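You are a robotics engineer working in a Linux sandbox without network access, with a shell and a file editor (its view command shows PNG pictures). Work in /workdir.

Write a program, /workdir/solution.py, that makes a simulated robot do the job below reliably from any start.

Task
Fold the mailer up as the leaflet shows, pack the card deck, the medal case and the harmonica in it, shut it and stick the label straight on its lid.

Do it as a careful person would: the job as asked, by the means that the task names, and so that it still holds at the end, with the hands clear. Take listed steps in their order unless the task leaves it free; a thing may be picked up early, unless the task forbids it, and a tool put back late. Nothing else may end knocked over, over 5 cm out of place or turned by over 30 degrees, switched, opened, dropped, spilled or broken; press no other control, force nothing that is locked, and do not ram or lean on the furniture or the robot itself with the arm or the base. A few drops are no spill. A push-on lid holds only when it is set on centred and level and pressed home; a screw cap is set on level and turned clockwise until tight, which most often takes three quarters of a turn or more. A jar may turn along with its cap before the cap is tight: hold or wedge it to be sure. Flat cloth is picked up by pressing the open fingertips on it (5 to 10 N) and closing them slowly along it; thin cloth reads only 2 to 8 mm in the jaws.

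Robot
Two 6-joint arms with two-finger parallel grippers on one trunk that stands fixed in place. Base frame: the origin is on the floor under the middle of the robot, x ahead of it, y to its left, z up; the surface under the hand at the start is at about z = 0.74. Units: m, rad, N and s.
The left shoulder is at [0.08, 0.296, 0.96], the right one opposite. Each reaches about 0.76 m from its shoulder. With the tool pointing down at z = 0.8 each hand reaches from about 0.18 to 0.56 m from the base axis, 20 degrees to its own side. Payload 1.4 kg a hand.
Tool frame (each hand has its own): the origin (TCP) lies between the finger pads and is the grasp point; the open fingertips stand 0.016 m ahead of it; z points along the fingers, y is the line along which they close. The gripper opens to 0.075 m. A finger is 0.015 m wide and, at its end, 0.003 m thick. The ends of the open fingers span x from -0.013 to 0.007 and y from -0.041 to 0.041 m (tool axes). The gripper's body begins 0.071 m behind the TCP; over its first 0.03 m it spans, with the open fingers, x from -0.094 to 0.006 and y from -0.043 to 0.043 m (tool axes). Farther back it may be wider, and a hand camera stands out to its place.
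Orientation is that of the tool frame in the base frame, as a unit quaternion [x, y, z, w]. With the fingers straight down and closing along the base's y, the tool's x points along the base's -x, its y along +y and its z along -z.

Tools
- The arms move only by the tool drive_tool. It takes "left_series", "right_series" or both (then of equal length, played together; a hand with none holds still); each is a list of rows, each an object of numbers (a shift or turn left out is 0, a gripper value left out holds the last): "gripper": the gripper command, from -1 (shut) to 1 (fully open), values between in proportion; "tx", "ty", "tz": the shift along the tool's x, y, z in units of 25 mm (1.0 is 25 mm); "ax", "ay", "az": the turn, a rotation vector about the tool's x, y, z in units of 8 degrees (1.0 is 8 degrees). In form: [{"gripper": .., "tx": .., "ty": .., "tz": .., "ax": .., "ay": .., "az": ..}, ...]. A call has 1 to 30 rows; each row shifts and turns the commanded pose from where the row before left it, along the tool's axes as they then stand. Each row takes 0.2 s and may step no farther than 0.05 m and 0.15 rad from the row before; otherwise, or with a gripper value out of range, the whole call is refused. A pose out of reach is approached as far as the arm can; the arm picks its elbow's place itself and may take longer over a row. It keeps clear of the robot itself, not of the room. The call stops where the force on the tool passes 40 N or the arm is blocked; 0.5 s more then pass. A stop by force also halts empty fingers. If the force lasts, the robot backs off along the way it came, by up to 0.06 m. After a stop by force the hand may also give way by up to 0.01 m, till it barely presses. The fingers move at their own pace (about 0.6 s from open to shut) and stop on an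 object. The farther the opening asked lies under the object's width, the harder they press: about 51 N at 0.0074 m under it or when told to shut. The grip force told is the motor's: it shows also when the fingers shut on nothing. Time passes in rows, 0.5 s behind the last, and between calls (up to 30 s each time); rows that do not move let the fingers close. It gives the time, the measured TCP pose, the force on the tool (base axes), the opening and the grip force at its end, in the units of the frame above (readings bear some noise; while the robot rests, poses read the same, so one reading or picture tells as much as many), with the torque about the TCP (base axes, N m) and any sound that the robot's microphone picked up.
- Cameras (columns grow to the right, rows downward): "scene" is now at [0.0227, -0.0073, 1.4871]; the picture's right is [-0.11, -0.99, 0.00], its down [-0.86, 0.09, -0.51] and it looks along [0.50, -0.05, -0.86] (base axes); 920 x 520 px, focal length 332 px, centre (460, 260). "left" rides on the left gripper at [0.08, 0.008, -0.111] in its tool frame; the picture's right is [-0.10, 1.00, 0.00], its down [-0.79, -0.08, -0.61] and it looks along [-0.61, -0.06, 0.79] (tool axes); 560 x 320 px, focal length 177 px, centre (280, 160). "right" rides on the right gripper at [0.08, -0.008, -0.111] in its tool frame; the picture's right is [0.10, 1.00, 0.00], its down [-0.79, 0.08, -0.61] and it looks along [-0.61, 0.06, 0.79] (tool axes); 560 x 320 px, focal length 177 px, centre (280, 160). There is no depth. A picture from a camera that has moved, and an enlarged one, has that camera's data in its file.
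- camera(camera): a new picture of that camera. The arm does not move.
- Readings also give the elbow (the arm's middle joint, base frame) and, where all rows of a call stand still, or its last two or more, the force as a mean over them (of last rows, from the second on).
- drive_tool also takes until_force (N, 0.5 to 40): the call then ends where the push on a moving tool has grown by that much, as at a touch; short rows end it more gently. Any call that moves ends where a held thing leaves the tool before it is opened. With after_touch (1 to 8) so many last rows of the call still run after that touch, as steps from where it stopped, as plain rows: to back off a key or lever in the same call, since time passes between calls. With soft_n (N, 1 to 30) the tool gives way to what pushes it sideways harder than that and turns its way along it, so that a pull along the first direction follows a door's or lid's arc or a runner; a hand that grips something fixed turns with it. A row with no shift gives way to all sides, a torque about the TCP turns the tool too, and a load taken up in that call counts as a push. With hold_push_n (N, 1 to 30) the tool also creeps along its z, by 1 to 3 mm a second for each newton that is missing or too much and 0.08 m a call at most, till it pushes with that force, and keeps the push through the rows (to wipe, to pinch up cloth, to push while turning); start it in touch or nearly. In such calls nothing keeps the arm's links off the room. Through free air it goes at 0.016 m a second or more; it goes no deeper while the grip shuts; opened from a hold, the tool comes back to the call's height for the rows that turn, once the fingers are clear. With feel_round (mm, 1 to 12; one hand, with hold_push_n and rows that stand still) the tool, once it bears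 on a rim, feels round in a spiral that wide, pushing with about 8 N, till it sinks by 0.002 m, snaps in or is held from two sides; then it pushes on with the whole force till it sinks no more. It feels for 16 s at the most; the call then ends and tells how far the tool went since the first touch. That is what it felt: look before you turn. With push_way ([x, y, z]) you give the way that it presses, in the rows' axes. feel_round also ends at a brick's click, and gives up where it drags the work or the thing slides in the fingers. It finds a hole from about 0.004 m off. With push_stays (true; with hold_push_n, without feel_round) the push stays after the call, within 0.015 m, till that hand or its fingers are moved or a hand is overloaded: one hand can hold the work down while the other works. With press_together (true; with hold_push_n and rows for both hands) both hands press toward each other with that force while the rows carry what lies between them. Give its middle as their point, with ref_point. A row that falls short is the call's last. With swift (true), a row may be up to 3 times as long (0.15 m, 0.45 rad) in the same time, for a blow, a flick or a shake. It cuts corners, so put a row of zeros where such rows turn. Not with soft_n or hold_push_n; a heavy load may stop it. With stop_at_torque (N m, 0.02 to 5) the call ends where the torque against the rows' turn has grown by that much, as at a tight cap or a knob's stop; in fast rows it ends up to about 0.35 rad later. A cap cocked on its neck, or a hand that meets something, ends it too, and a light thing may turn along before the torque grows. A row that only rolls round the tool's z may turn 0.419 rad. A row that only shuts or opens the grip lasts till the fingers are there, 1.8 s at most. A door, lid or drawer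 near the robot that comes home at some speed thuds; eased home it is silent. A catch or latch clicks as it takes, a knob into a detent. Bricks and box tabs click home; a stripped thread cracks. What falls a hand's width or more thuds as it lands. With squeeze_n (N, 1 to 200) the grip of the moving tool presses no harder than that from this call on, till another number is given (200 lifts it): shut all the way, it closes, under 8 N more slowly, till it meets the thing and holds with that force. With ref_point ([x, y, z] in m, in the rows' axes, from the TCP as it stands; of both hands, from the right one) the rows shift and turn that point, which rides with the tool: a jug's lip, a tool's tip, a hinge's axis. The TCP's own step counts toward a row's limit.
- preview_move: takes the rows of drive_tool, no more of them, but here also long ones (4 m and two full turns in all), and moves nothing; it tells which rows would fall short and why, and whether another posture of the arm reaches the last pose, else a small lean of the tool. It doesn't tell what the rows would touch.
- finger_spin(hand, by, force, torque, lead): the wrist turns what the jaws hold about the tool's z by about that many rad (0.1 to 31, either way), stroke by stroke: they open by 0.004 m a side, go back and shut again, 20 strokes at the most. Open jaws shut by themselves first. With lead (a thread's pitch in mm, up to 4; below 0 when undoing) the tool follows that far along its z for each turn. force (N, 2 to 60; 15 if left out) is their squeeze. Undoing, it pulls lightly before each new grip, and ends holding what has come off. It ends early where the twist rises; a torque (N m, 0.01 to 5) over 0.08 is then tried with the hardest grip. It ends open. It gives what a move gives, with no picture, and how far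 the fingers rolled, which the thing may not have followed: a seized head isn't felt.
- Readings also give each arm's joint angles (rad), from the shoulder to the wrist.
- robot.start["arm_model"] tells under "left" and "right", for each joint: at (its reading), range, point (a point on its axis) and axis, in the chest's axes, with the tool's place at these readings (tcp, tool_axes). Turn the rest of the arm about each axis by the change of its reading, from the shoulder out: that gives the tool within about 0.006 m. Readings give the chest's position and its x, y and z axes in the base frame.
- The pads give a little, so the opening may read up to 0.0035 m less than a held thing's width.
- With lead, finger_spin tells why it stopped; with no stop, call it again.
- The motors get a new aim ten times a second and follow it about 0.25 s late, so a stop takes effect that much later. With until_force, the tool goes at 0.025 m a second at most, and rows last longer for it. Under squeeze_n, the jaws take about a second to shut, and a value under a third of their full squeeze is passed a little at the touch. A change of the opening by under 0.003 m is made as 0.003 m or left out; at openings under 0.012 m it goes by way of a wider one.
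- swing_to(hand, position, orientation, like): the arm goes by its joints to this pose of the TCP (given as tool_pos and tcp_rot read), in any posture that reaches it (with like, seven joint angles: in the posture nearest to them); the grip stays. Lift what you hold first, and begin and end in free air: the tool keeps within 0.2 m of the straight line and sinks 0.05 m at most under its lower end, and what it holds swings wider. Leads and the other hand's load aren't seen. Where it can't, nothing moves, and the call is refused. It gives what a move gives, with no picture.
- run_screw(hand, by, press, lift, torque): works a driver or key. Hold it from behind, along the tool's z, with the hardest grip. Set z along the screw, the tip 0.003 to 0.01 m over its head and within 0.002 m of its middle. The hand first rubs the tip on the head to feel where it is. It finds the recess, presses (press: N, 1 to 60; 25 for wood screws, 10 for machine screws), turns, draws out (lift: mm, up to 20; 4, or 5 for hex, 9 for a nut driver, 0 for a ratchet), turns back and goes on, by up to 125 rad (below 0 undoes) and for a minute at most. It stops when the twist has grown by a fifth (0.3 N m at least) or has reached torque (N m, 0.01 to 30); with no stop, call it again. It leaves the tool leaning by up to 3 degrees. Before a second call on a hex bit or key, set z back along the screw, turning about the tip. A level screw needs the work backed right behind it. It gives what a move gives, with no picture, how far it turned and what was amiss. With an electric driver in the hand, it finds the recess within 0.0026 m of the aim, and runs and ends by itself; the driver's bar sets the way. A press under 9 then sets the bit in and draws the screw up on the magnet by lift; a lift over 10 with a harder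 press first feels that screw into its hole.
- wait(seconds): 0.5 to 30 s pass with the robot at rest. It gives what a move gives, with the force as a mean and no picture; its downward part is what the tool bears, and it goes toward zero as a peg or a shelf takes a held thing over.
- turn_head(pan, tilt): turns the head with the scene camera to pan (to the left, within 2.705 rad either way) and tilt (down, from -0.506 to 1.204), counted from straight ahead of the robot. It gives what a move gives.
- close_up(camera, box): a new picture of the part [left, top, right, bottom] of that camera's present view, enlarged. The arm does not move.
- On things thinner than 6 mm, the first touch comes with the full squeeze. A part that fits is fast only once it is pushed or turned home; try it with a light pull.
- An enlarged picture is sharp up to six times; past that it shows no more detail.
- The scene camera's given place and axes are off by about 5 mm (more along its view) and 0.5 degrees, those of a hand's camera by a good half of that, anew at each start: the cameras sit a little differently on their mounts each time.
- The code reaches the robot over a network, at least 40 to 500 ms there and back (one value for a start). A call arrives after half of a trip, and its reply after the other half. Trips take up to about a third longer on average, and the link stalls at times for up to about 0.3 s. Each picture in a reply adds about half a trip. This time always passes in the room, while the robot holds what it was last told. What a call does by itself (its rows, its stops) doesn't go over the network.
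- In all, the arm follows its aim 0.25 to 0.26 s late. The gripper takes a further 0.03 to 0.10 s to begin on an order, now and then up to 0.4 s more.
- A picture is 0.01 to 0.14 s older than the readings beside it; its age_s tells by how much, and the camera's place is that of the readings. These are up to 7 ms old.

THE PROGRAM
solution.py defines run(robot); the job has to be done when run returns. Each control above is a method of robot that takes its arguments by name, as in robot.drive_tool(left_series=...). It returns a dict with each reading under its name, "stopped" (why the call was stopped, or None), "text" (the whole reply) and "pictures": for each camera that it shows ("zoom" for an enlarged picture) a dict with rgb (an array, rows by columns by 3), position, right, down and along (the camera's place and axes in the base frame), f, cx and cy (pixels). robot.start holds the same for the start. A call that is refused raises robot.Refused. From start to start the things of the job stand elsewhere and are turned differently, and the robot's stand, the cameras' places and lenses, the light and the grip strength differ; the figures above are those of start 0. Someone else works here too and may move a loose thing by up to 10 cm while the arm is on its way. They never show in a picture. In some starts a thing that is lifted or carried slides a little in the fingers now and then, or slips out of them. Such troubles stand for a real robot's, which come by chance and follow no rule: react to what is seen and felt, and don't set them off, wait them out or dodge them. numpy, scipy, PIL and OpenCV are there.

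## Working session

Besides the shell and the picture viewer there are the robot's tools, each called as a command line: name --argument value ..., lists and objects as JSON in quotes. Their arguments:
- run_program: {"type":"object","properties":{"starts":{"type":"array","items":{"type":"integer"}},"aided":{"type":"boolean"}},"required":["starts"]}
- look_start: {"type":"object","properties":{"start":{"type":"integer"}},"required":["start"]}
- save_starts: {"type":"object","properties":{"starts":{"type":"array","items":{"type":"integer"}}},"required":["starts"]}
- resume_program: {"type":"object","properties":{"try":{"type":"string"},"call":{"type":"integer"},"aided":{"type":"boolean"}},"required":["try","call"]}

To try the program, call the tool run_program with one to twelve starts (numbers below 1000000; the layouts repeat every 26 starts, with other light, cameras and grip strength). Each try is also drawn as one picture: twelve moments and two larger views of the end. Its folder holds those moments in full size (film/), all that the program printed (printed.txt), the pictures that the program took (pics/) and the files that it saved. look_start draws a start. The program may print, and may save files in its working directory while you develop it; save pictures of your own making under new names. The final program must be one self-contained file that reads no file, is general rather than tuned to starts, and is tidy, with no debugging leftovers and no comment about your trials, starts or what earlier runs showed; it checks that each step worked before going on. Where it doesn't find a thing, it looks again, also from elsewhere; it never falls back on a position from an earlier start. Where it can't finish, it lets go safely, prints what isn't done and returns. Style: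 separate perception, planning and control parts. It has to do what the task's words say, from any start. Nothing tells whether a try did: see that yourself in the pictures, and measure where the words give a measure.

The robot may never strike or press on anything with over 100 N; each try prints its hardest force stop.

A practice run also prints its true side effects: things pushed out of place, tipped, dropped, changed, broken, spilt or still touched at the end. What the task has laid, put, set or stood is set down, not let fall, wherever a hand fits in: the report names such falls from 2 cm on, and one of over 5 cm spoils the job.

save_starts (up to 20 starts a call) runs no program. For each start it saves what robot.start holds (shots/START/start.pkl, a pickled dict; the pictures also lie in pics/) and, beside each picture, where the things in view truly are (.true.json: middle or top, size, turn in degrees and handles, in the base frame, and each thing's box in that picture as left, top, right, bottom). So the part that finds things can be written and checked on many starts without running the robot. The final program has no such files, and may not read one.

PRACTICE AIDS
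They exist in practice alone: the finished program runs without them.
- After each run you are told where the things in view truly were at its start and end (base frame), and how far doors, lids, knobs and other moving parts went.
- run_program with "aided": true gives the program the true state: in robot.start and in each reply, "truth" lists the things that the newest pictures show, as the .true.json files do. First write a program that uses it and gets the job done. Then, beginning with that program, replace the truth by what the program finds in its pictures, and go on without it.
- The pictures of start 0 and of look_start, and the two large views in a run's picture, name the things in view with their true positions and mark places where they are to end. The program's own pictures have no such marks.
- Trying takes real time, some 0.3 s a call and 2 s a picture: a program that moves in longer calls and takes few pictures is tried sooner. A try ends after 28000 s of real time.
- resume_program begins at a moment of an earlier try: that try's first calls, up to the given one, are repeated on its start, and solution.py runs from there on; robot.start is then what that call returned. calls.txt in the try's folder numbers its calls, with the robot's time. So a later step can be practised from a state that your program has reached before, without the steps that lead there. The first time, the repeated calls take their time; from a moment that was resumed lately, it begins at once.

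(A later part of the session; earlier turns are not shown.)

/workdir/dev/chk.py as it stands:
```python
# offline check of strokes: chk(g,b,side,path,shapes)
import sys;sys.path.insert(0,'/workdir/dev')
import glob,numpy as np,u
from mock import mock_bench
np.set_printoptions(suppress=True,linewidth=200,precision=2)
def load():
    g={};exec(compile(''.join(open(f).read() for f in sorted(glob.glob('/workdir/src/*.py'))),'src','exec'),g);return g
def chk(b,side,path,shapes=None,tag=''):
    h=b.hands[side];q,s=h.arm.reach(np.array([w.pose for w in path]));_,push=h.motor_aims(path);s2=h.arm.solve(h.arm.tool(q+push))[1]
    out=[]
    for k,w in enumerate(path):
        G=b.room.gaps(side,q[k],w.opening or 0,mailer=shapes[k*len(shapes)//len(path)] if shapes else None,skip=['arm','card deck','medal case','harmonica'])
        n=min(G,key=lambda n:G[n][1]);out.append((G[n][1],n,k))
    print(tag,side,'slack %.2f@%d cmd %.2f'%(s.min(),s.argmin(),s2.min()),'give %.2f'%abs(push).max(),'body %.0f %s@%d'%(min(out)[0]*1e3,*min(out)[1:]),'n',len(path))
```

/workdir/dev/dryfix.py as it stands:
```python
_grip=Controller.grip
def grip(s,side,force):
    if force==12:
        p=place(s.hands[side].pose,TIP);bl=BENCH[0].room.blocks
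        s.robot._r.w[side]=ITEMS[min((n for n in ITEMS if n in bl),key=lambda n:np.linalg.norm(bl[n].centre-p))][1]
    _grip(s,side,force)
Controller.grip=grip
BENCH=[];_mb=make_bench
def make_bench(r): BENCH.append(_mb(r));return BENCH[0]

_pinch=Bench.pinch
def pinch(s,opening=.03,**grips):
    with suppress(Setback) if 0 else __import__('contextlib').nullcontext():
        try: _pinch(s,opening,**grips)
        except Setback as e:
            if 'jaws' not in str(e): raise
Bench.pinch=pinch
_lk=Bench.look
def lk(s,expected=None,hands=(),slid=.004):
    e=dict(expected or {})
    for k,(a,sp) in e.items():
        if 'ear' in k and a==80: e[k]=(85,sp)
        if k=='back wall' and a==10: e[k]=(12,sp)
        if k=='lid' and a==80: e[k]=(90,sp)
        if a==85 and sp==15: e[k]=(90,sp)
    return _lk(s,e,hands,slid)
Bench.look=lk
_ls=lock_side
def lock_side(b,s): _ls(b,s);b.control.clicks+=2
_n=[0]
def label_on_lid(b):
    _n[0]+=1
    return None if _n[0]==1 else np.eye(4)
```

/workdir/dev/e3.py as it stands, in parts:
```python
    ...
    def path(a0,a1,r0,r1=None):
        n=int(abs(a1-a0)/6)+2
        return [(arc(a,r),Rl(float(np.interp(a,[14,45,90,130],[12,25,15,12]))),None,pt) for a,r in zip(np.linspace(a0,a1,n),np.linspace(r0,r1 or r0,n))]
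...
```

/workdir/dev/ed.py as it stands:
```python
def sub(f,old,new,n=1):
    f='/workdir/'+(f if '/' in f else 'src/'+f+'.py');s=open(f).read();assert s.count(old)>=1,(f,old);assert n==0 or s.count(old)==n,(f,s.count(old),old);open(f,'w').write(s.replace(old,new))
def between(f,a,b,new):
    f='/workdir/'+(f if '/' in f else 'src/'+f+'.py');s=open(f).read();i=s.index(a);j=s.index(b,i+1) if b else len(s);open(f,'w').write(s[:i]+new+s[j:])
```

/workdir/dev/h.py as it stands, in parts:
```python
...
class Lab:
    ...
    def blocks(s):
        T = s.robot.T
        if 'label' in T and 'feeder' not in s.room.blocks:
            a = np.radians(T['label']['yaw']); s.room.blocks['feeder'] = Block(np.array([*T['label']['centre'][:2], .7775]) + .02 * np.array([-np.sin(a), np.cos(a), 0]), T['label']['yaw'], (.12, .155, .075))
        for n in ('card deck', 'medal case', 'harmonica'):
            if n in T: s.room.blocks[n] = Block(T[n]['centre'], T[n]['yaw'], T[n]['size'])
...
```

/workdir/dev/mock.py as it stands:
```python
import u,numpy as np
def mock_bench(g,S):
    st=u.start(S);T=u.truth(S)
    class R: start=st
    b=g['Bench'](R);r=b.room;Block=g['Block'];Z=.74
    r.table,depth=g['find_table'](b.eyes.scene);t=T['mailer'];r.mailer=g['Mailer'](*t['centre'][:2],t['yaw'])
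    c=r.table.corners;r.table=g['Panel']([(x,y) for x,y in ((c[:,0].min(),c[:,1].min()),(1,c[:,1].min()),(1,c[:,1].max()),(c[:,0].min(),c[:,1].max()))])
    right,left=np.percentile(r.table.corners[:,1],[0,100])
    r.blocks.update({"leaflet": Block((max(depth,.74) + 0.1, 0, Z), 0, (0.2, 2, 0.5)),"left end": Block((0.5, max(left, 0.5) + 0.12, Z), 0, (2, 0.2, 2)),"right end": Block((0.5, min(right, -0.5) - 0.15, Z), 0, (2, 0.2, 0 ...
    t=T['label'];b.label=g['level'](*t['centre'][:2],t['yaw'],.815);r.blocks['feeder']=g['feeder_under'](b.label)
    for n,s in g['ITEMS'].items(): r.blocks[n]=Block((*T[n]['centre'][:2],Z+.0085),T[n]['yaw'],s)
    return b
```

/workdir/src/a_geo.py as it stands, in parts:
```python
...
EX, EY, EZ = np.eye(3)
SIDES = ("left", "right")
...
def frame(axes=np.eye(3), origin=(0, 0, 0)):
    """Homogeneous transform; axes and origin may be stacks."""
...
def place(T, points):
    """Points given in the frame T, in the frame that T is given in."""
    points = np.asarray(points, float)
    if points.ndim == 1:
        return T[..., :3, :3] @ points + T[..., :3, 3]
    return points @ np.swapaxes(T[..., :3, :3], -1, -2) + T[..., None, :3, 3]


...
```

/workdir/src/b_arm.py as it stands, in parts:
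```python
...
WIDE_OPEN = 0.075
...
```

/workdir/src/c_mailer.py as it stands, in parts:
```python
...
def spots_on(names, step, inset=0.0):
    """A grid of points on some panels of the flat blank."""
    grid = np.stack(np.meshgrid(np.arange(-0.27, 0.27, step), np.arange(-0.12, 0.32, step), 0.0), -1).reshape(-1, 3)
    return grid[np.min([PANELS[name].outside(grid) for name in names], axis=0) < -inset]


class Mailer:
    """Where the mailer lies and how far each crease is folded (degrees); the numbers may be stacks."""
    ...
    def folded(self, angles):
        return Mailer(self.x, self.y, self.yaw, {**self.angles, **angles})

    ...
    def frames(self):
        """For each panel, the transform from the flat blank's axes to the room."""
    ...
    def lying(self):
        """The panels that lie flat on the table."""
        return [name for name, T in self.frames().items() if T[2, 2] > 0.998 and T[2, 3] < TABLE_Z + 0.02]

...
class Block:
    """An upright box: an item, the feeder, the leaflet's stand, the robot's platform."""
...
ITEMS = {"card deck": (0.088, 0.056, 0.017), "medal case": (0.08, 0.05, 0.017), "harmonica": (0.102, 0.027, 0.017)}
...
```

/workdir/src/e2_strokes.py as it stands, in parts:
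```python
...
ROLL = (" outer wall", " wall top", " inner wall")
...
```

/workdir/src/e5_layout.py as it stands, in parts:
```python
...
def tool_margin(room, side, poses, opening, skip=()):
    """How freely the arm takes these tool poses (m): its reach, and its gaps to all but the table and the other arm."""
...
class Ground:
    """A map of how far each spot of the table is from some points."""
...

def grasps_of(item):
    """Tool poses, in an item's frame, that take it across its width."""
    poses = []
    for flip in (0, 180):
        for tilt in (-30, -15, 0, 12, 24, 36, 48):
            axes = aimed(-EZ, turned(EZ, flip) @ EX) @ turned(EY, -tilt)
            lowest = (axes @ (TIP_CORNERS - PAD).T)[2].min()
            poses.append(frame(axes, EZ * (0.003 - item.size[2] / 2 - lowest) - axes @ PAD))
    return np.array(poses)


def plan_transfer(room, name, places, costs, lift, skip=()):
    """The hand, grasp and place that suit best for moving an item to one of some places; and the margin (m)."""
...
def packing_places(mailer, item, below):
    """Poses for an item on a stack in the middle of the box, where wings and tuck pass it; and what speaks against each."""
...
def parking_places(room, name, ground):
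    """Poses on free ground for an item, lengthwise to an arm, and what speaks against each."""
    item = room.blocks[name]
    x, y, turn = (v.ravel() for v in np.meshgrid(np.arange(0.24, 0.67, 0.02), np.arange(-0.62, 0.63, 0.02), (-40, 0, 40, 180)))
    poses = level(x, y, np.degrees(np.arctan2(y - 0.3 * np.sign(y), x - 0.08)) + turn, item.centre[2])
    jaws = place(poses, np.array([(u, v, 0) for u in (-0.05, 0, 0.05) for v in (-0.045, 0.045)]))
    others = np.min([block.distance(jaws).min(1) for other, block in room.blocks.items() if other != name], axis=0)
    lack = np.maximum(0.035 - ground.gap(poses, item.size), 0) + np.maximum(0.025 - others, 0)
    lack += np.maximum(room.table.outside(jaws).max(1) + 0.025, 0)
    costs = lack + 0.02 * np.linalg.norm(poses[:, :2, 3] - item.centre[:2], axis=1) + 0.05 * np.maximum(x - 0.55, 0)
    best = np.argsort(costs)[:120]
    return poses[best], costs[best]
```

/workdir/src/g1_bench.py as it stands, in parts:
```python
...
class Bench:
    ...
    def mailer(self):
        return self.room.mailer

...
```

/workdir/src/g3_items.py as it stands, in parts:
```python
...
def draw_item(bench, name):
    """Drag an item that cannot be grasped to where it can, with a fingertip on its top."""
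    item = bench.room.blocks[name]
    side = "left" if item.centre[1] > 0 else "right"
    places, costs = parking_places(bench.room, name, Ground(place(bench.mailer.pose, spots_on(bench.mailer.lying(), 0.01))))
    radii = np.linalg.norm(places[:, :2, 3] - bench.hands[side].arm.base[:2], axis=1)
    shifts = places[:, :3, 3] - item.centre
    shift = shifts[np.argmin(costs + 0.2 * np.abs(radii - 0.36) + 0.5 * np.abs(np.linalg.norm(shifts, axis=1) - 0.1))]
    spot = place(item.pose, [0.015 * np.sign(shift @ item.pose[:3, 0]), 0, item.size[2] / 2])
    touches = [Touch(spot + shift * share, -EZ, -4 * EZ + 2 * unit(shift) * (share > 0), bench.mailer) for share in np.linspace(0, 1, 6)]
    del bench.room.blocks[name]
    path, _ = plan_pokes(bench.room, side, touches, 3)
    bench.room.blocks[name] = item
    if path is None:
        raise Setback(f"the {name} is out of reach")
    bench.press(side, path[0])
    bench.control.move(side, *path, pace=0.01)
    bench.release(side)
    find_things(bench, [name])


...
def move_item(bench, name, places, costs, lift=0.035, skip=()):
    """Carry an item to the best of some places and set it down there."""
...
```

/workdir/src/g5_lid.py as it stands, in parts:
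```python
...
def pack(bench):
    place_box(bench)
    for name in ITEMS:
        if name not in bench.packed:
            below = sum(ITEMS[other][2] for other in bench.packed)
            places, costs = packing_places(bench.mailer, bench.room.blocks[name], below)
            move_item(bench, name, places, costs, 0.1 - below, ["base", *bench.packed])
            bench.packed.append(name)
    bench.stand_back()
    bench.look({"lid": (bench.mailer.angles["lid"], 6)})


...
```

```bash
cd /workdir && for f in $(grep -l "GAVE UP 8" /tmp/dry*/log.txt); do grep "plan_transfer\|plan_stations\|draw_item" $f | head -8; done; grep -h "plan_stations\|measure_blank\|plan_drag" runs/072_start2/log.txt; cat > dev/q6.py <<'E'
import sys;sys.path.insert(0,'/workdir/dev')
from chk import *
g=load();globals().update(g);b=mock_bench(g,3);room=b.room
for n in ITEMS: del room.blocks[n]
for pos in((.41,0,-90),(.425,0,-90),(.44,0,-95),(.42,-.03,-95)):
  m=Mailer(*pos).folded({'back wall':86,'front wall':88,**{s+p:90 for s in SIDES for p in ROLL+(' front ear',' back ear')}});room.mailer=m
  for n,below in(('card deck',0),('medal case',.017),('harmonica',.034)):
    it=Block((0,0,0),0,ITEMS[n]);G=grasps_of(it);P,c=packing_places(m,it,below)
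    for side in SIDES:
        M=np.min([tool_margin(room,side,frame(origin=up*EZ)@P[:,None]@G,it.size[1]+.012,['base']) for up in(0,.05,.1-below)],0)
        print(pos,n,side,np.round((M-c[:,None]).max(0)*1e3).astype(int))
E
python3 dev/q6.py
```

```text
  plan_stations  (0.41 0.00 -41.00) (0.40 0.00 -90.00) (0.40 0.00 -90.00) (0.41 0.00 -90.00)
  plan_transfer  card deck left m20 to (0.46 0.32)
  plan_transfer  medal case left m20 to (0.26 0.30)
  plan_transfer  card deck left m10 to (0.41 0.00)
  plan_transfer  medal case left m-6 to (0.41 0.00)
  draw_item 206 medal case 
  plan_transfer  medal case left m-42 to (0.41 0.00)
  draw_item 213 medal case 
  measure_blank 4 0.380 -0.081 -67.9 w0.03
  measure_blank 26 0.380 -0.081 -67.9 w0.03
  measure_blank 48 0.380 -0.081 -67.9 w0.03
  plan_stations  (0.41 0.00 -41.00) (0.40 0.04 -90.00) (0.39 0.00 -90.00) (0.41 -0.03 -95.00)
  measure_blank 80 0.380 -0.081 -67.9 w0.03
  plan_drag  9/9 span 0.42 to (0.41 0.00 -41.00)
  measure_blank 93 0.416 -0.024 -48.1 w0.03
  plan_drag  4/4 span 0.42 to (0.41 0.00 -41.00)
  measure_blank 106 0.416 -0.002 -41.5 w0.05
(0.41, 0, -90) card deck left [-14  -6  -4  -4   4   9  -5 -14  -6  -4  -4   4   9  -5]
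(0.41, 0, -90) card deck right [-14  -6  -4  -4   4   9  -5 -14  -6  -4  -4   4   9  -5]
(0.41, 0, -90) medal case left [-11  -6   5   5   6  19   4 -11  -6   5   5   6  19   4]
(0.41, 0, -90) medal case right [-11  -6   5   5   6  19   4 -11  -6   5   5   6  19   4]
(0.41, 0, -90) harmonica left [-14   0  15  15  16  14  15 -14   0  15  15  16  14  15]
(0.41, 0, -90) harmonica right [-14   0  15  15  16  14  15 -14   0  15  15  16  14  15]
(0.425, 0, -90) card deck left [-14  -7  -4  -4   4   9  -5 -14  -7  -4  -4   4   9  -5]
(0.425, 0, -90) card deck right [-14  -7  -4  -4   4   9  -5 -14  -7  -4  -4   4   9  -5]
(0.425, 0, -90) medal case left [-11  -7   5   5   6  19   4 -11  -7   5   5   6  19   4]
(0.425, 0, -90) medal case right [-11  -7   5   5   6  19   4 -11  -7   5   5   6  19   4]
(0.425, 0, -90) harmonica left [-14   0  15  15  16  14  14 -14   0  15  15  16  14  14]
(0.425, 0, -90) harmonica right [-14   0  15  15  16  14  14 -14   0  15  15  16  14  14]
(0.44, 0, -95) card deck left [ -8 -10  -4  -4   4   9  -6  -8 -10  -4  -4   4   9  -6]
(0.44, 0, -95) card deck right [ -8 -11  -4  -4   4   9  -5  -8 -11  -4  -4   4   9  -5]
(0.44, 0, -95) medal case left [ -8 -10   2   3   6  19   4  -8 -10   2   3   6  19   4]
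(0.44, 0, -95) medal case right [ -8 -10   5   5   6  19   4  -8 -10   5   5   6  19   4]
(0.44, 0, -95) harmonica left [-14   0  15  15  15  14  11 -14   0  15  15  15  14  11]
(0.44, 0, -95) harmonica right [-8 -5 15 15 16 14 18 -8 -5 15 15 16 14 18]
(0.42, -0.03, -95) card deck left [-14 -13  -4  -4   4   9  -5 -14 -13  -4  -4   4   9  -5]
(0.42, -0.03, -95) card deck right [-14  -7  -4  -4   4   9  -5 -14  -7  -4  -4   4   9  -5]
(0.42, -0.03, -95) medal case left [-11 -10   5   5   6  19   4 -11 -10   5   5   6  19   4]
(0.42, -0.03, -95) medal case right [-11  -7   5   5   6  19   4 -11  -7   5   5   6  19   4]
(0.42, -0.03, -95) harmonica left [-15   0  15  15  16  14  12 -15   0  15  15  16  14  12]
(0.42, -0.03, -95) harmonica right [-14   2  15  15  16  14  16 -14   2  15  15  16  14  16]
```

```bash
cd /workdir && python3 - <<'E'
import sys;sys.path.insert(0,'/workdir/dev')
from ed import *
sub('e5_layout','''    best = np.argsort(costs)[:120]
    return poses[best], costs[best]''','''    best = np.argsort(costs)[:400]
    poses, steep = poses[best], grasps_of(item, [STEEP])
    margins = [tool_margin(room, side, poses[:, None] @ steep, WIDE_OPEN, [name, *room.mailer.lying()]) for side in SIDES]
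    costs = costs[best] + np.maximum(0.015 - np.max(margins, axis=(0, 2)), 0)
    best = np.argsort(costs)[:120]
    return poses[best], costs[best]''')
sub('e5_layout','''"""Poses on free ground for an item, lengthwise to an arm, and what speaks against each."""''','''"""Poses on free ground for an item, from which it can be packed, and what speaks against each."""''')
sub('e5_layout','''def grasps_of(item):''','''STEEP = 36


def grasps_of(item, tilts=(-30, -15, 0, 12, 24, STEEP, 48)):''')
sub('e5_layout','''take it across its width."""''','''take it across its width; a steep tilt is what fits into the box."""''')
sub('e5_layout','for tilt in (-30, -15, 0, 12, 24, 36, 48):','for tilt in tilts:')
sub('e5_layout','''STEEP = 36
''','''def ground_under(mailer):
    return Ground(np.concatenate([place(T, spots_on([name], 0.005)) for name, T in mailer.frames().items()]))


STEEP = 36
''')
sub('g3_items','''Ground(place(bench.mailer.pose, spots_on(bench.mailer.lying(), 0.01))))''','''ground_under(bench.mailer))''')
sub('g5_lid','''            move_item(bench, name, places, costs, 0.1 - below, ["base", *bench.packed])
''','''            way = (places, costs, 0.1 - below, ["base", *bench.packed])
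            if plan_transfer(bench.room, name, *way)[3] < 0.002:
                move_item(bench, name, *parking_places(bench.room, name, ground_under(bench.mailer)))
            move_item(bench, name, *way)
''')
E
dev/mk dbg+all; (OMP_NUM_THREADS=1 nohup python3 dev/dry.py "[4,5,13,20,23]+list(range(26))" "plan_transfer|draw|GAVE|FAILED|File|Error|NOWAY" > /tmp/dryA.txt 2>&1 &) ; sleep 100; cat /tmp/dryA.txt; dev/mk dbg+t2
```

```text
DONE 11
4 rows 3316 t27 plan_transfer  card deck left m20 to (0.46 0.32)|plan_transfer  medal case left m20 to (0.28 0.34)|plan_transfer  card deck left m10 to (0.41 0.00)|plan_transfer  card deck left m10 to (0.41 0.00)|plan_transfer  medal case left m5 to (0.41 0.00)|plan_transfer  medal case left m5 to (0.41 0.00)|plan_transfer  harmonica right m18 to (0.41 0.00)|plan_transfer  harmonica right m18 to (0.41 0.00)
DONE 11
5 rows 3058 t33 plan_transfer  medal case left m20 to (0.46 0.32)|plan_transfer  card deck left m6 to (0.41 0.00)|plan_transfer  card deck left m6 to (0.41 0.00)|plan_transfer  medal case left m19 to (0.41 0.00)|plan_transfer  medal case left m19 to (0.41 0.00)|plan_transfer  harmonica right m18 to (0.41 0.00)|plan_transfer  harmonica right m18 to (0.41 0.00)
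```

run_program --starts '[12,3,2,5,7,9]' --aided true

```text
start 12: the program ran to its end; ended at 633 s after 252 calls; force stops 0; side effects: none; picture: runs/073_start12/film.png
truly, at the start (base frame, m): mailer middle [0.41, 0.033, 0.741], turned -87.0 degrees; card deck middle [0.47, 0.441, 0.748], turned -139.0 degrees; mailer inside top [0.414, 0.033, 0.743], turned -87.0 degrees; medal case middle [0.597, 0.334, 0.748], turned -174.0 degrees; harmonica middle [0.296, -0.266, 0.748], turned -151.0 degrees; label middle [0.524, -0.319, 0.815], turned -88.0 degrees; mailer left front ear middle [0.31, 0.15, 0.741], turned to -0.0 degrees (shut 90.0, open 0.0); mailer left wall top middle [0.402, 0.208, 0.741], turned to 0.0 degrees (shut 90.0, open 0.0); mailer left inner wall middle [0.4, 0.247, 0.741], turned to 0.0 degrees (shut 90.0, open 0.0); mailer left outer wall middle [0.403, 0.168, 0.741], turned to -0.0 degrees (shut 90.0, open 0.0); mailer right front ear middle [0.321, -0.093, 0.741], turned to -0.0 degrees (shut 90.0, open 0.0); mailer front wall middle [0.315, 0.029, 0.741], turned to -0.0 degrees (shut 90.0, open 0.0); mailer left back ear middle [0.498, 0.159, 0.741], turned to 0.0 degrees (shut 90.0, open 0.0); mailer right outer wall middle [0.416, -0.102, 0.741], turned to -0.0 degrees (shut 90.0, open 0.0); mailer right wall top middle [0.418, -0.142, 0.741], turned to 0.0 degrees (shut 90.0, open 0.0); mailer back wall middle [0.505, 0.037, 0.741], turned to -0.0 degrees (shut 90.0, open 0.0)
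truly, at the end (base frame, m): mailer middle [0.453, 0.084, 0.741], turned -23.0 degrees; card deck middle [0.47, 0.441, 0.748], turned -139.0 degrees; mailer inside top [0.454, 0.088, 0.743], turned -23.0 degrees; medal case middle [0.544, 0.343, 0.748], turned -176.0 degrees; harmonica middle [0.314, -0.3, 0.748], turned 140.0 degrees; label middle [0.524, -0.319, 0.815], turned -88.0 degrees; mailer left lid wing middle [0.38, 0.204, 0.87], turned to 1.4 degrees (shut 90.0, open 0.0); mailer left back ear middle [0.367, 0.192, 0.776], turned to -0.9 degrees (shut 90.0, open 0.0); mailer left inner wall middle [0.256, 0.168, 0.742], turned to 0.1 degrees (shut 90.0, open 0.0); mailer left wall top middle [0.292, 0.153, 0.742], turned to -0.1 degrees (shut 90.0, open 0.0); mailer left outer wall middle [0.329, 0.137, 0.742], turned to 0.0 degrees (shut 90.0, open 0.0); mailer tuck flap middle [0.492, 0.175, 0.959], turned to -0.9 degrees (shut 90.0, open 0.0); mailer lid middle [0.485, 0.16, 0.87], turned to 0.5 degrees (shut 90.0, open 0.0); mailer back wall middle [0.479, 0.144, 0.778], turned to 79.5 degrees (shut 90.0, open 0.0); mailer left front ear middle [0.305, 0.047, 0.754], turned to 0.0 degrees (shut 90.0, open 0.0); label feeder middle [0.562, -0.318, 0.777], turned -88.0 degrees
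truly, parts that move: mailer left front ear turns from 90 (shut) to 0 (open) degrees: -0 at the start, -0 to -0 on the way, 0 at the end; mailer left wall top turns from 90 (shut) to 0 (open) degrees: 0 at the start, -0.1 to 0 on the way, -0.1 at the end; mailer left inner wall turns from 90 (shut) to 0 (open) degrees: 0 at the start, 0 to 0.1 on the way, 0.1 at the end; mailer left outer wall turns from 90 (shut) to 0 (open) degrees: -0 at the start, -0.1 to 0.6 on the way, 0 at the end; mailer right front ear turns from 90 (shut) to 0 (open) degrees: -0 at the start, -0 to -0 on the way, -0 at the end; mailer front wall turns from 90 (shut) to 0 (open) degrees: -0 at the start, -0 to 51 on the way, 21.3 at the end; mailer left back ear turns from 90 (shut) to 0 (open) degrees: 0 at the start, -14.6 to 0 on the way, -0.9 at the end; mailer right outer wall turns from 90 (shut) to 0 (open) degrees: -0 at the start, -0.2 to 0.5 on the way, 0 at the end
GAVE UP 6 the jaws have missed the card

start 3: the program ran to its end; ended at 982 s after 343 calls; force stops 0; side effects: none; picture: runs/073_start3/film.png
truly, at the start (base frame, m): mailer middle [0.328, -0.069, 0.741], turned -108.0 degrees; card deck middle [0.415, 0.39, 0.748], turned 166.0 degrees; mailer inside top [0.332, -0.071, 0.743], turned -108.0 degrees; medal case middle [0.487, 0.222, 0.748], turned -22.0 degrees; harmonica middle [0.244, -0.434, 0.748], turned 170.0 degrees; label middle [0.351, -0.479, 0.815], turned -103.0 degrees; mailer left front ear middle [0.277, 0.075, 0.741], turned to -0.0 degrees (shut 90.0, open 0.0); mailer right back ear middle [0.379, -0.214, 0.741], turned to 0.0 degrees (shut 90.0, open 0.0); mailer right wall top middle [0.273, -0.235, 0.741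], turned to 0.0 degrees (shut 90.0, open 0.0); mailer right outer wall middle [0.286, -0.198, 0.741], turned to -0.0 degrees (shut 90.0, open 0.0); mailer right inner wall middle [0.261, -0.273, 0.741], turned to 0.0 degrees (shut 90.0, open 0.0); mailer front wall middle [0.238, -0.04, 0.741], turned to -0.0 degrees (shut 90.0, open 0.0); mailer left outer wall middle [0.371, 0.059, 0.741], turned to -0.0 degrees (shut 90.0, open 0.0); mailer left wall top middle [0.383, 0.097, 0.741], turned to 0.0 degrees (shut 90.0, open 0.0); mailer right lid wing middle [0.472, -0.238, 0.741], turned to 0.0 degrees (shut 90.0, open 0.0); mailer left inner wall middle [0.395, 0.134, 0.741], turned to 0.0 degrees (shut 90.0, open 0.0)
truly, at the end (base frame, m): mailer middle [0.383, 0.005, 0.741], turned -90.0 degrees; card deck middle [0.415, 0.39, 0.748], turned 166.0 degrees; mailer inside top [0.387, 0.005, 0.743], turned -90.0 degrees; medal case middle [0.546, 0.348, 0.748], turned 5.0 degrees; harmonica middle [0.244, -0.434, 0.748], turned 170.0 degrees; label middle [0.351, -0.479, 0.815], turned -103.0 degrees; mailer left inner wall middle [0.381, 0.219, 0.742], turned to 0.1 degrees (shut 90.0, open 0.0); label feeder middle [0.388, -0.488, 0.777], turned -103.0 degrees; mailer left front ear middle [0.322, 0.126, 0.777], turned to -1.1 degrees (shut 90.0, open 0.0); mailer left wall top middle [0.381, 0.18, 0.742], turned to -0.1 degrees (shut 90.0, open 0.0); mailer left lid wing middle [0.444, 0.12, 0.872], turned to 1.2 degrees (shut 90.0, open 0.0); mailer right wall top middle [0.384, -0.09, 0.815], turned to 80.4 degrees (shut 90.0, open 0.0); mailer left outer wall middle [0.382, 0.14, 0.742], turned to 0.0 degrees (shut 90.0, open 0.0); mailer right lid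 wing middle [0.453, -0.108, 0.872], turned to -14.8 degrees (shut 90.0, open 0.0); mailer right outer wall middle [0.384, -0.094, 0.778], turned to 89.7 degrees (shut 90.0, open 0.0); mailer right inner wall middle [0.384, -0.087, 0.78], turned to 99.0 degrees (shut 90.0, open 0.0)
truly, parts that move: mailer left front ear turns from 90 (shut) to 0 (open) degrees: -0 at the start, -3.6 to -0 on the way, -1.1 at the end; mailer right back ear turns from 90 (shut) to 0 (open) degrees: 0 at the start, -9.5 to 140.1 on the way, 89.5 at the end; mailer right wall top turns from 90 (shut) to 0 (open) degrees: 0 at the start, -0.2 to 80.5 on the way, 80.4 at the end; mailer right outer wall turns from 90 (shut) to 0 (open) degrees: -0 at the start, -0.3 to 90.3 on the way, 89.7 at the end; mailer right inner wall turns from 90 (shut) to 0 (open) degrees: 0 at the start, 0 to 111.4 on the way, 99 at the end; mailer front wall turns from 90 (shut) to 0 (open) degrees: -0 at the start, -0 to 137.3 on the way, 89.1 at the end; mailer left outer wall turns from 90 (shut) to 0 (open) degrees: -0 at the start, -0 to 0.4 on the way, 0 at the end; mailer left wall top turns from 90 (shut) to 0 (open) degrees: 0 at the start, -0.3 to 0.1 on the way, -0.1 at the end
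GAVE UP 7 the left hand has no clear way

start 2: the program ran to its end; ended at 728 s after 257 calls; force stops 0; side effects: none; picture: runs/073_start2/film.png
truly, at the start (base frame, m): mailer middle [0.372, -0.077, 0.741], turned -68.0 degrees; card deck middle [0.372, 0.319, 0.748], turned 80.0 degrees; mailer inside top [0.376, -0.075, 0.743], turned -68.0 degrees; medal case middle [0.555, 0.195, 0.748], turned -4.0 degrees; harmonica middle [0.336, -0.371, 0.748], turned -158.0 degrees; label middle [0.564, -0.47, 0.815], turned -71.0 degrees; mailer left wall top middle [0.306, 0.085, 0.741], turned to 0.0 degrees (shut 90.0, open 0.0); mailer right front ear middle [0.331, -0.225, 0.741], turned to -0.0 degrees (shut 90.0, open 0.0); mailer left inner wall middle [0.291, 0.121, 0.741], turned to 0.0 degrees (shut 90.0, open 0.0); mailer left outer wall middle [0.321, 0.048, 0.741], turned to -0.0 degrees (shut 90.0, open 0.0); mailer right outer wall middle [0.424, -0.202, 0.741], turned to -0.0 degrees (shut 90.0, open 0.0); mailer left back ear middle [0.413, 0.071, 0.741], turned to 0.0 degrees (shut 90.0, open 0.0); mailer front wall middle [0.284, -0.113, 0.741], turned to -0.0 degrees (shut 90.0, open 0.0); mailer right wall top middle [0.439, -0.238, 0.741], turned to 0.0 degrees (shut 90.0, open 0.0); mailer left front ear middle [0.239, 0.0, 0.741], turned to -0.0 degrees (shut 90.0, open 0.0); mailer right inner wall middle [0.454, -0.275, 0.741], turned to 0.0 degrees (shut 90.0, open 0.0)
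truly, at the end (base frame, m): mailer middle [0.437, 0.069, 0.741], turned -22.0 degrees; card deck middle [0.351, 0.324, 0.748], turned -176.0 degrees; mailer inside top [0.439, 0.073, 0.743], turned -22.0 degrees; medal case middle [0.527, 0.344, 0.748], turned 5.0 degrees; harmonica middle [0.336, -0.371, 0.748], turned -158.0 degrees; label middle [0.564, -0.47, 0.815], turned -71.0 degrees; mailer left lid wing middle [0.363, 0.191, 0.869], turned to 1.4 degrees (shut 90.0, open 0.0); mailer left back ear middle [0.35, 0.177, 0.776], turned to -0.6 degrees (shut 90.0, open 0.0); mailer left inner wall middle [0.239, 0.15, 0.741], turned to -0.8 degrees (shut 90.0, open 0.0); mailer left wall top middle [0.275, 0.135, 0.742], turned to 0.3 degrees (shut 90.0, open 0.0); mailer tuck flap middle [0.476, 0.165, 0.958], turned to -0.9 degrees (shut 90.0, open 0.0); mailer left outer wall middle [0.312, 0.12, 0.742], turned to 0.1 degrees (shut 90.0, open 0.0); mailer lid middle [0.469, 0.148, 0.869], turned to 0.6 degrees (shut 90.0, open 0.0); mailer back wall middle [0.462, 0.131, 0.777], turned to 78.2 degrees (shut 90.0, open 0.0); mailer left front ear middle [0.29, 0.031, 0.757], turned to -0.3 degrees (shut 90.0, open 0.0); mailer front wall middle [0.402, -0.015, 0.758], turned to 26.6 degrees (shut 90.0, open 0.0)
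truly, parts that move: mailer left wall top turns from 90 (shut) to 0 (open) degrees: 0 at the start, -0.6 to 0.4 on the way, 0.3 at the end; mailer right front ear turns from 90 (shut) to 0 (open) degrees: -0 at the start, -0 to -0 on the way, 0 at the end; mailer left inner wall turns from 90 (shut) to 0 (open) degrees: 0 at the start, -0.8 to 0 on the way, -0.8 at the end; mailer left outer wall turns from 90 (shut) to 0 (open) degrees: -0 at the start, -0 to 0.5 on the way, 0.1 at the end; mailer right outer wall turns from 90 (shut) to 0 (open) degrees: -0 at the start, -0.1 to 0.6 on the way, 0.1 at the end; mailer left back ear turns from 90 (shut) to 0 (open) degrees: 0 at the start, -13.9 to 0 on the way, -0.6 at the end; mailer front wall turns from 90 (shut) to 0 (open) degrees: -0 at the start, -0 to 50.6 on the way, 26.6 at the end; mailer right wall top turns from 90 (shut) to 0 (open) degrees: 0 at the start, -0.2 to 0.2 on the way, 0.2 at the end
GAVE UP 5 the right hand has no clear way

start 5: the program ran to its end; ended at 677 s after 248 calls; force stops 0; side effects: none; picture: runs/073_start5/film.png
truly, at the start (base frame, m): mailer middle [0.394, -0.143, 0.741], turned -57.0 degrees; card deck middle [0.334, 0.297, 0.748], turned 21.0 degrees; mailer inside top [0.397, -0.141, 0.743], turned -57.0 degrees; medal case middle [0.5, 0.208, 0.748], turned -28.0 degrees; harmonica middle [0.305, -0.477, 0.748], turned 169.0 degrees; label middle [0.611, -0.356, 0.815], turned -108.0 degrees; mailer left inner wall middle [0.278, 0.037, 0.741], turned to 0.0 degrees (shut 90.0, open 0.0); mailer left wall top middle [0.3, 0.004, 0.741], turned to 0.0 degrees (shut 90.0, open 0.0); mailer front wall middle [0.313, -0.194, 0.741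], turned to -0.0 degrees (shut 90.0, open 0.0); mailer left outer wall middle [0.321, -0.029, 0.741], turned to -0.0 degrees (shut 90.0, open 0.0); mailer right front ear middle [0.38, -0.296, 0.741], turned to -0.0 degrees (shut 90.0, open 0.0); mailer left back ear middle [0.408, 0.01, 0.741], turned to 0.0 degrees (shut 90.0, open 0.0); mailer left front ear middle [0.249, -0.092, 0.741], turned to -0.0 degrees (shut 90.0, open 0.0); mailer right outer wall middle [0.466, -0.257, 0.741], turned to -0.0 degrees (shut 90.0, open 0.0); mailer right wall top middle [0.488, -0.291, 0.741], turned to 0.0 degrees (shut 90.0, open 0.0); mailer left lid wing middle [0.492, 0.055, 0.741], turned to 0.0 degrees (shut 90.0, open 0.0)
truly, at the end (base frame, m): mailer middle [0.433, 0.063, 0.741], turned -22.0 degrees; card deck middle [0.334, 0.297, 0.748], turned 21.0 degrees; mailer inside top [0.435, 0.066, 0.743], turned -22.0 degrees; medal case middle [0.449, 0.318, 0.748], turned 3.0 degrees; harmonica middle [0.305, -0.477, 0.748], turned 169.0 degrees; label middle [0.611, -0.356, 0.815], turned -108.0 degrees; mailer left lid wing middle [0.36, 0.185, 0.869], turned to 1.4 degrees (shut 90.0, open 0.0); mailer left back ear middle [0.347, 0.171, 0.776], turned to -0.6 degrees (shut 90.0, open 0.0); mailer left inner wall middle [0.235, 0.144, 0.742], turned to -0.1 degrees (shut 90.0, open 0.0); mailer left wall top middle [0.272, 0.129, 0.742], turned to 0.1 degrees (shut 90.0, open 0.0); mailer tuck flap middle [0.473, 0.158, 0.958], turned to -0.9 degrees (shut 90.0, open 0.0); mailer left outer wall middle [0.309, 0.114, 0.741], turned to -0.0 degrees (shut 90.0, open 0.0); mailer lid middle [0.466, 0.141, 0.869], turned to 0.7 degrees (shut 90.0, open 0.0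); mailer back wall middle [0.459, 0.124, 0.777], turned to 78.0 degrees (shut 90.0, open 0.0); mailer left front ear middle [0.286, 0.025, 0.755], turned to 0.0 degrees (shut 90.0, open 0.0); mailer front wall middle [0.398, -0.023, 0.756], turned to 22.9 degrees (shut 90.0, open 0.0)
truly, parts that move: mailer left inner wall turns from 90 (shut) to 0 (open) degrees: 0 at the start, -0.3 to 0.1 on the way, -0.1 at the end; mailer left wall top turns from 90 (shut) to 0 (open) degrees: 0 at the start, -0.1 to 0.3 on the way, 0.1 at the end; mailer front wall turns from 90 (shut) to 0 (open) degrees: -0 at the start, -0 to 49.7 on the way, 22.9 at the end; mailer left outer wall turns from 90 (shut) to 0 (open) degrees: -0 at the start, -0 to 0.6 on the way, -0 at the end; mailer right front ear turns from 90 (shut) to 0 (open) degrees: -0 at the start, -0 to -0 on the way, -0 at the end; mailer left back ear turns from 90 (shut) to 0 (open) degrees: 0 at the start, -11.6 to 0 on the way, -0.6 at the end; mailer left front ear turns from 90 (shut) to 0 (open) degrees: -0 at the start, -0 to -0 on the way, 0 at the end; mailer right outer wall turns from 90 (shut) to 0 (open) degrees: -0 at the start, -0.2 to 0.6 on the way, 0 at the end
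GAVE UP 6 the jaws have missed the card

start 7: the program ran to its end; ended at 680 s after 262 calls; force stops 0; side effects: none; picture: runs/073_start7/film.png
truly, at the start (base frame, m): mailer middle [0.374, -0.013, 0.741], turned 56.0 degrees; card deck middle [0.389, 0.436, 0.748], turned 118.0 degrees; mailer inside top [0.371, -0.011, 0.743], turned 56.0 degrees; medal case middle [0.513, 0.29, 0.748], turned -82.0 degrees; harmonica middle [0.362, -0.405, 0.748], turned -129.0 degrees; label middle [0.452, -0.471, 0.815], turned -80.0 degrees; mailer left outer wall middle [0.298, -0.124, 0.741], turned to -0.0 degrees (shut 90.0, open 0.0); mailer left wall top middle [0.275, -0.157, 0.741], turned to 0.0 degrees (shut 90.0, open 0.0); mailer left inner wall middle [0.253, -0.189, 0.741], turned to 0.0 degrees (shut 90.0, open 0.0); mailer left front ear middle [0.383, -0.166, 0.741], turned to -0.0 degrees (shut 90.0, open 0.0); mailer left back ear middle [0.228, -0.06, 0.741], turned to 0.0 degrees (shut 90.0, open 0.0); mailer front wall middle [0.453, -0.067, 0.741], turned to 0.0 degrees (shut 90.0, open 0.0); mailer back wall middle [0.295, 0.041, 0.741], turned to -0.0 degrees (shut 90.0, open 0.0); mailer left lid wing middle [0.153, 0.0, 0.741], turned to 0.0 degrees (shut 90.0, open 0.0); mailer right lid wing middle [0.283, 0.189, 0.741], turned to 0.0 degrees (shut 90.0, open 0.0); mailer lid middle [0.218, 0.094, 0.741], turned to -0.0 degrees (shut 90.0, open 0.0)
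truly, at the end (base frame, m): mailer middle [0.426, 0.005, 0.741], turned -19.0 degrees; card deck middle [0.389, 0.436, 0.748], turned 118.0 degrees; mailer inside top [0.428, 0.009, 0.743], turned -19.0 degrees; medal case middle [0.519, 0.365, 0.748], turned -173.0 degrees; harmonica middle [0.362, -0.405, 0.748], turned -129.0 degrees; label middle [0.452, -0.471, 0.815], turned -80.0 degrees; mailer left lid wing middle [0.344, 0.119, 0.87], turned to 1.4 degrees (shut 90.0, open 0.0); mailer left back ear middle [0.333, 0.107, 0.776], turned to -0.8 degrees (shut 90.0, open 0.0); mailer tuck flap middle [0.458, 0.096, 0.959], turned to -0.9 degrees (shut 90.0, open 0.0); label feeder middle [0.49, -0.464, 0.777], turned -80.0 degrees; mailer left inner wall middle [0.224, 0.075, 0.742], turned to -0.1 degrees (shut 90.0, open 0.0); mailer lid middle [0.453, 0.082, 0.87], turned to 1.0 degrees (shut 90.0, open 0.0); mailer left wall top middle [0.261, 0.062, 0.742], turned to 0.1 degrees (shut 90.0, open 0.0); mailer front wall middle [0.4, -0.072, 0.77], turned to 51.7 degrees (shut 90.0, open 0.0); mailer left front ear middle [0.285, -0.032, 0.769], turned to 0.0 degrees (shut 90.0, open 0.0); mailer left outer wall middle [0.299, 0.049, 0.742], turned to 0.0 degrees (shut 90.0, open 0.0)
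truly, parts that move: mailer left outer wall turns from 90 (shut) to 0 (open) degrees: -0 at the start, -0 to 0.1 on the way, 0 at the end; mailer left wall top turns from 90 (shut) to 0 (open) degrees: 0 at the start, -0.8 to 0.1 on the way, 0.1 at the end; mailer left inner wall turns from 90 (shut) to 0 (open) degrees: 0 at the start, -0.2 to 0.8 on the way, -0.1 at the end; mailer left front ear turns from 90 (shut) to 0 (open) degrees: -0 at the start, -0 to -0 on the way, 0 at the end; mailer left back ear turns from 90 (shut) to 0 (open) degrees: 0 at the start, -12.8 to 0.1 on the way, -0.8 at the end; mailer front wall turns from 90 (shut) to 0 (open) degrees: 0 at the start, 0 to 90 on the way, 51.7 at the end; mailer back wall turns from 90 (shut) to 0 (open) degrees: -0 at the start, -0 to 142.2 on the way, 79.8 at the end; mailer left lid wing turns from 90 (shut) to 0 (open) degrees: 0 at the start, 0 to 4.4 on the way, 1.4 at the end
GAVE UP 5 the right hand has no clear way

start 9: the program ran to its end; ended at 882 s after 290 calls; force stops 0; side effects: none; picture: runs/073_start9/film.png
truly, at the start (base frame, m): mailer middle [0.388, 0.086, 0.741], turned -128.0 degrees; card deck middle [0.43, 0.401, 0.748], turned -117.0 degrees; mailer inside top [0.391, 0.084, 0.743], turned -128.0 degrees; medal case middle [0.624, 0.297, 0.748], turned 122.0 degrees; harmonica middle [0.374, -0.165, 0.748], turned -123.0 degrees; label middle [0.625, -0.273, 0.815], turned -63.0 degrees; mailer front wall middle [0.313, 0.144, 0.741], turned to 0.0 degrees (shut 90.0, open 0.0); mailer left front ear middle [0.388, 0.24, 0.741], turned to -0.0 degrees (shut 90.0, open 0.0); mailer left outer wall middle [0.47, 0.193, 0.741], turned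 to -0.0 degrees (shut 90.0, open 0.0); mailer left wall top middle [0.495, 0.225, 0.741], turned to 0.0 degrees (shut 90.0, open 0.0); mailer left inner wall middle [0.519, 0.256, 0.741], turned to 0.0 degrees (shut 90.0, open 0.0); mailer right front ear middle [0.239, 0.047, 0.741], turned to -0.0 degrees (shut 90.0, open 0.0); mailer back wall middle [0.464, 0.028, 0.741], turned to -0.0 degrees (shut 90.0, open 0.0); mailer left back ear middle [0.537, 0.125, 0.741], turned to 0.0 degrees (shut 90.0, open 0.0); mailer right outer wall middle [0.306, -0.021, 0.741], turned to -0.0 degrees (shut 90.0, open 0.0); mailer right wall top middle [0.281, -0.052, 0.741], turned to 0.0 degrees (shut 90.0, open 0.0)
truly, at the end (base frame, m): mailer middle [0.444, 0.079, 0.741], turned -22.0 degrees; card deck middle [0.405, 0.407, 0.748], turned -164.0 degrees; mailer inside top [0.445, 0.083, 0.743], turned -22.0 degrees; medal case middle [0.564, 0.386, 0.748], turned -171.0 degrees; harmonica middle [0.377, -0.308, 0.748], turned 175.0 degrees; label middle [0.625, -0.273, 0.815], turned -63.0 degrees; mailer left lid wing middle [0.371, 0.204, 0.868], turned to 1.3 degrees (shut 90.0, open 0.0); mailer left back ear middle [0.357, 0.188, 0.776], turned to -0.8 degrees (shut 90.0, open 0.0); mailer left inner wall middle [0.246, 0.16, 0.742], turned to -0.6 degrees (shut 90.0, open 0.0); mailer tuck flap middle [0.485, 0.181, 0.956], turned to -0.9 degrees (shut 90.0, open 0.0); mailer left wall top middle [0.282, 0.145, 0.742], turned to -0.5 degrees (shut 90.0, open 0.0); mailer lid middle [0.477, 0.162, 0.868], turned to 0.4 degrees (shut 90.0, open 0.0); mailer left outer wall middle [0.319, 0.13, 0.742], turned to 0.4 degrees (shut 90.0, open 0.0); mailer back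 wall middle [0.469, 0.142, 0.777], turned to 76.4 degrees (shut 90.0, open 0.0); mailer left front ear middle [0.297, 0.041, 0.756], turned to -0.0 degrees (shut 90.0, open 0.0); mailer front wall middle [0.409, -0.006, 0.757], turned to 25.1 degrees (shut 90.0, open 0.0)
truly, parts that move: mailer front wall turns from 90 (shut) to 0 (open) degrees: 0 at the start, 0 to 50.8 on the way, 25.1 at the end; mailer left front ear turns from 90 (shut) to 0 (open) degrees: -0 at the start, -0 to -0 on the way, -0 at the end; mailer left outer wall turns from 90 (shut) to 0 (open) degrees: -0 at the start, -0 to 0.5 on the way, 0.4 at the end; mailer left wall top turns from 90 (shut) to 0 (open) degrees: 0 at the start, -0.5 to 0.3 on the way, -0.5 at the end; mailer left inner wall turns from 90 (shut) to 0 (open) degrees: 0 at the start, -0.7 to 0.2 on the way, -0.6 at the end; mailer right front ear turns from 90 (shut) to 0 (open) degrees: -0 at the start, -0 to -0 on the way, 0 at the end; mailer back wall turns from 90 (shut) to 0 (open) degrees: -0 at the start, -0 to 142.2 on the way, 76.4 at the end; mailer left back ear turns from 90 (shut) to 0 (open) degrees: 0 at the start, -12.9 to 0 on the way, -0.8 at the end
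GAVE UP 5 the right hand has no clear way
```

```bash
cd /workdir; grep -v "^DONE" /tmp/dryA.txt | grep -i "gave\|fail\|noway\|draw" | cut -c1-250; for d in runs/073*; do echo "## $d"; grep "SETBACK\|GAVE\|FAILED\|CHECKPOINT [0-9]* " $d/log.txt | cut -c1-130 | tail -8; done
```

```text
GAVE UP 8 the left hand has no clear way
13 rows 2579 t96 [2.83 1.1  1.22 1.44 1.09 1.25] 0|plan_transfer  card deck left m-7 to (0.41 0.00)|plan_transfer  card deck left m-7 to (0.30 0.58)|SETBACK 237 the left hand has no clear way < draw draw_item press tr travel|NOWAY slack 0.09 [-0.6  -
1 rows 3174 t45 plan_transfer  medal case left m-34 to (0.42 0.36)|draw_item 2 medal case|plan_transfer  medal case left m20 to (0.42 0.36)|plan_transfer  card deck left m10 to (0.41 0.00)|plan_transfer  card deck left m10 to (0.41 0.00)|plan_transfe
3 rows 4134 t40 _transfer  harmonica right m-19 to (0.30 -0.36)|draw_item 214 harmonica|plan_transfer  harmonica right m-10 to (0.30 -0.36)|draw_item 220 harmonica|plan_transfer  harmonica right m-19 to (0.36 -0.34)|draw_item 227 harmonica|plan_trans
11 rows 3303 t33 plan_transfer  medal case left m-32 to (0.54 0.36)|draw_item 2 medal case|plan_transfer  medal case left m20 to (0.54 0.34)|plan_transfer  harmonica right m20 to (0.38 -0.32)|plan_transfer  card deck left m10 to (0.41 0.00)|plan_tran
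GAVE UP 8 the left hand has no clear way
13 rows 2579 t112 [2.83 1.1  1.22 1.44 1.09 1.25] 0|plan_transfer  card deck left m-7 to (0.41 0.00)|plan_transfer  card deck left m-7 to (0.30 0.58)|SETBACK 237 the left hand has no clear way < draw draw_item press tr travel|NOWAY slack 0.09 [-0.6  
16 rows 4048 t65 |plan_transfer  harmonica right m-4 to (0.41 0.00)|plan_transfer  harmonica right m-4 to (0.32 -0.22)|draw_item 216 harmonica|plan_transfer  harmonica right m-15 to (0.34 -0.24)|draw_item 223 harmonica|plan_transfer  harmonica right 
## runs/073_start12
CHECKPOINT 5 122 pics 39 t 262 cpu 26
CHECKPOINT 6 202 pics 51 t 505 cpu 40
  SETBACK 206 the jaws have missed the card < fold_side hold_box_at pinch
  SETBACK 217 the jaws have missed the card < fold_side hold_box_at pinch
  SETBACK 228 the jaws have missed the card < fold_side hold_box_at pinch
  SETBACK 239 the jaws have missed the card < fold_side hold_box_at pinch
  SETBACK 250 the jaws have missed the card < fold_side hold_box_at pinch
GAVE UP 6 the jaws have missed the card
## runs/073_start2
CHECKPOINT 4 85 pics 34 t 183 cpu 19
CHECKPOINT 5 115 pics 40 t 254 cpu 24
  SETBACK 203 the right hand has no clear way < fold_long_walls fold_wall_over fold_wall_over go_under tr travel
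  SETBACK 216 the left hand does not get there < press send
  SETBACK 229 the right hand has no clear way < fold_long_walls fold_wall_over fold_wall_over go_under tr travel
  SETBACK 242 the right hand has no clear way < fold_long_walls fold_wall_over fold_wall_over go_under tr travel
  SETBACK 254 the right hand has no clear way < fold_long_walls fold_wall_over fold_wall_over go_under tr travel
GAVE UP 5 the right hand has no clear way
## runs/073_start3
CHECKPOINT 7 264 pics 67 t 717 cpu 56
  SETBACK 281 the left hand does not get there < fold_ear tr travel glide send
  SETBACK 282 the left hand does not get there < stand_back let_go send
  SETBACK 297 the left hand has no clear way < fold_side fold_ear tr travel
  SETBACK 311 the left hand has no clear way < fold_side fold_ear tr travel
  SETBACK 325 the left hand has no clear way < fold_side fold_ear tr travel
  SETBACK 339 the left hand has no clear way < fold_side fold_ear tr travel
GAVE UP 7 the left hand has no clear way
## runs/073_start5
  SETBACK 176 the left hand does not get there < press send
CHECKPOINT 6 197 pics 53 t 532 cpu 48
  SETBACK 201 the jaws have missed the card < fold_side hold_box_at pinch
  SETBACK 212 the jaws have missed the card < fold_side hold_box_at pinch
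  SETBACK 223 the jaws have missed the card < fold_side hold_box_at pinch
  SETBACK 234 the jaws have missed the card < fold_side hold_box_at pinch
  SETBACK 245 the jaws have missed the card < fold_side hold_box_at pinch
GAVE UP 6 the jaws have missed the card
## runs/073_start7
CHECKPOINT 4 64 pics 30 t 116 cpu 18
CHECKPOINT 5 120 pics 40 t 253 cpu 27
  SETBACK 207 the right hand has no clear way < fold_long_walls fold_wall_over fold_wall_over go_under tr travel
  SETBACK 220 the right hand has no clear way < fold_long_walls fold_wall_over fold_wall_over go_under tr travel
  SETBACK 233 the right hand has no clear way < fold_long_walls fold_wall_over fold_wall_over go_under tr travel
  SETBACK 246 the right hand has no clear way < fold_long_walls fold_wall_over fold_wall_over go_under tr travel
  SETBACK 259 the right hand has no clear way < fold_long_walls fold_wall_over fold_wall_over go_under tr travel
GAVE UP 5 the right hand has no clear way
## runs/073_start9
CHECKPOINT 4 100 pics 35 t 231 cpu 20
CHECKPOINT 5 143 pics 43 t 346 cpu 27
  SETBACK 239 the front wall does not stay up < fold_long_walls fold_wall_over fold_wall_over
  SETBACK 252 the right hand has no clear way < fold_long_walls fold_wall_over fold_wall_over go_under tr travel
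  SETBACK 264 the right hand has no clear way < fold_long_walls fold_wall_over fold_wall_over go_under tr travel
  SETBACK 276 the right hand has no clear way < fold_long_walls fold_wall_over fold_wall_over go_under tr travel
  SETBACK 288 the right hand has no clear way < fold_long_walls fold_wall_over fold_wall_over go_under tr travel
GAVE UP 5 the right hand has no clear way
```

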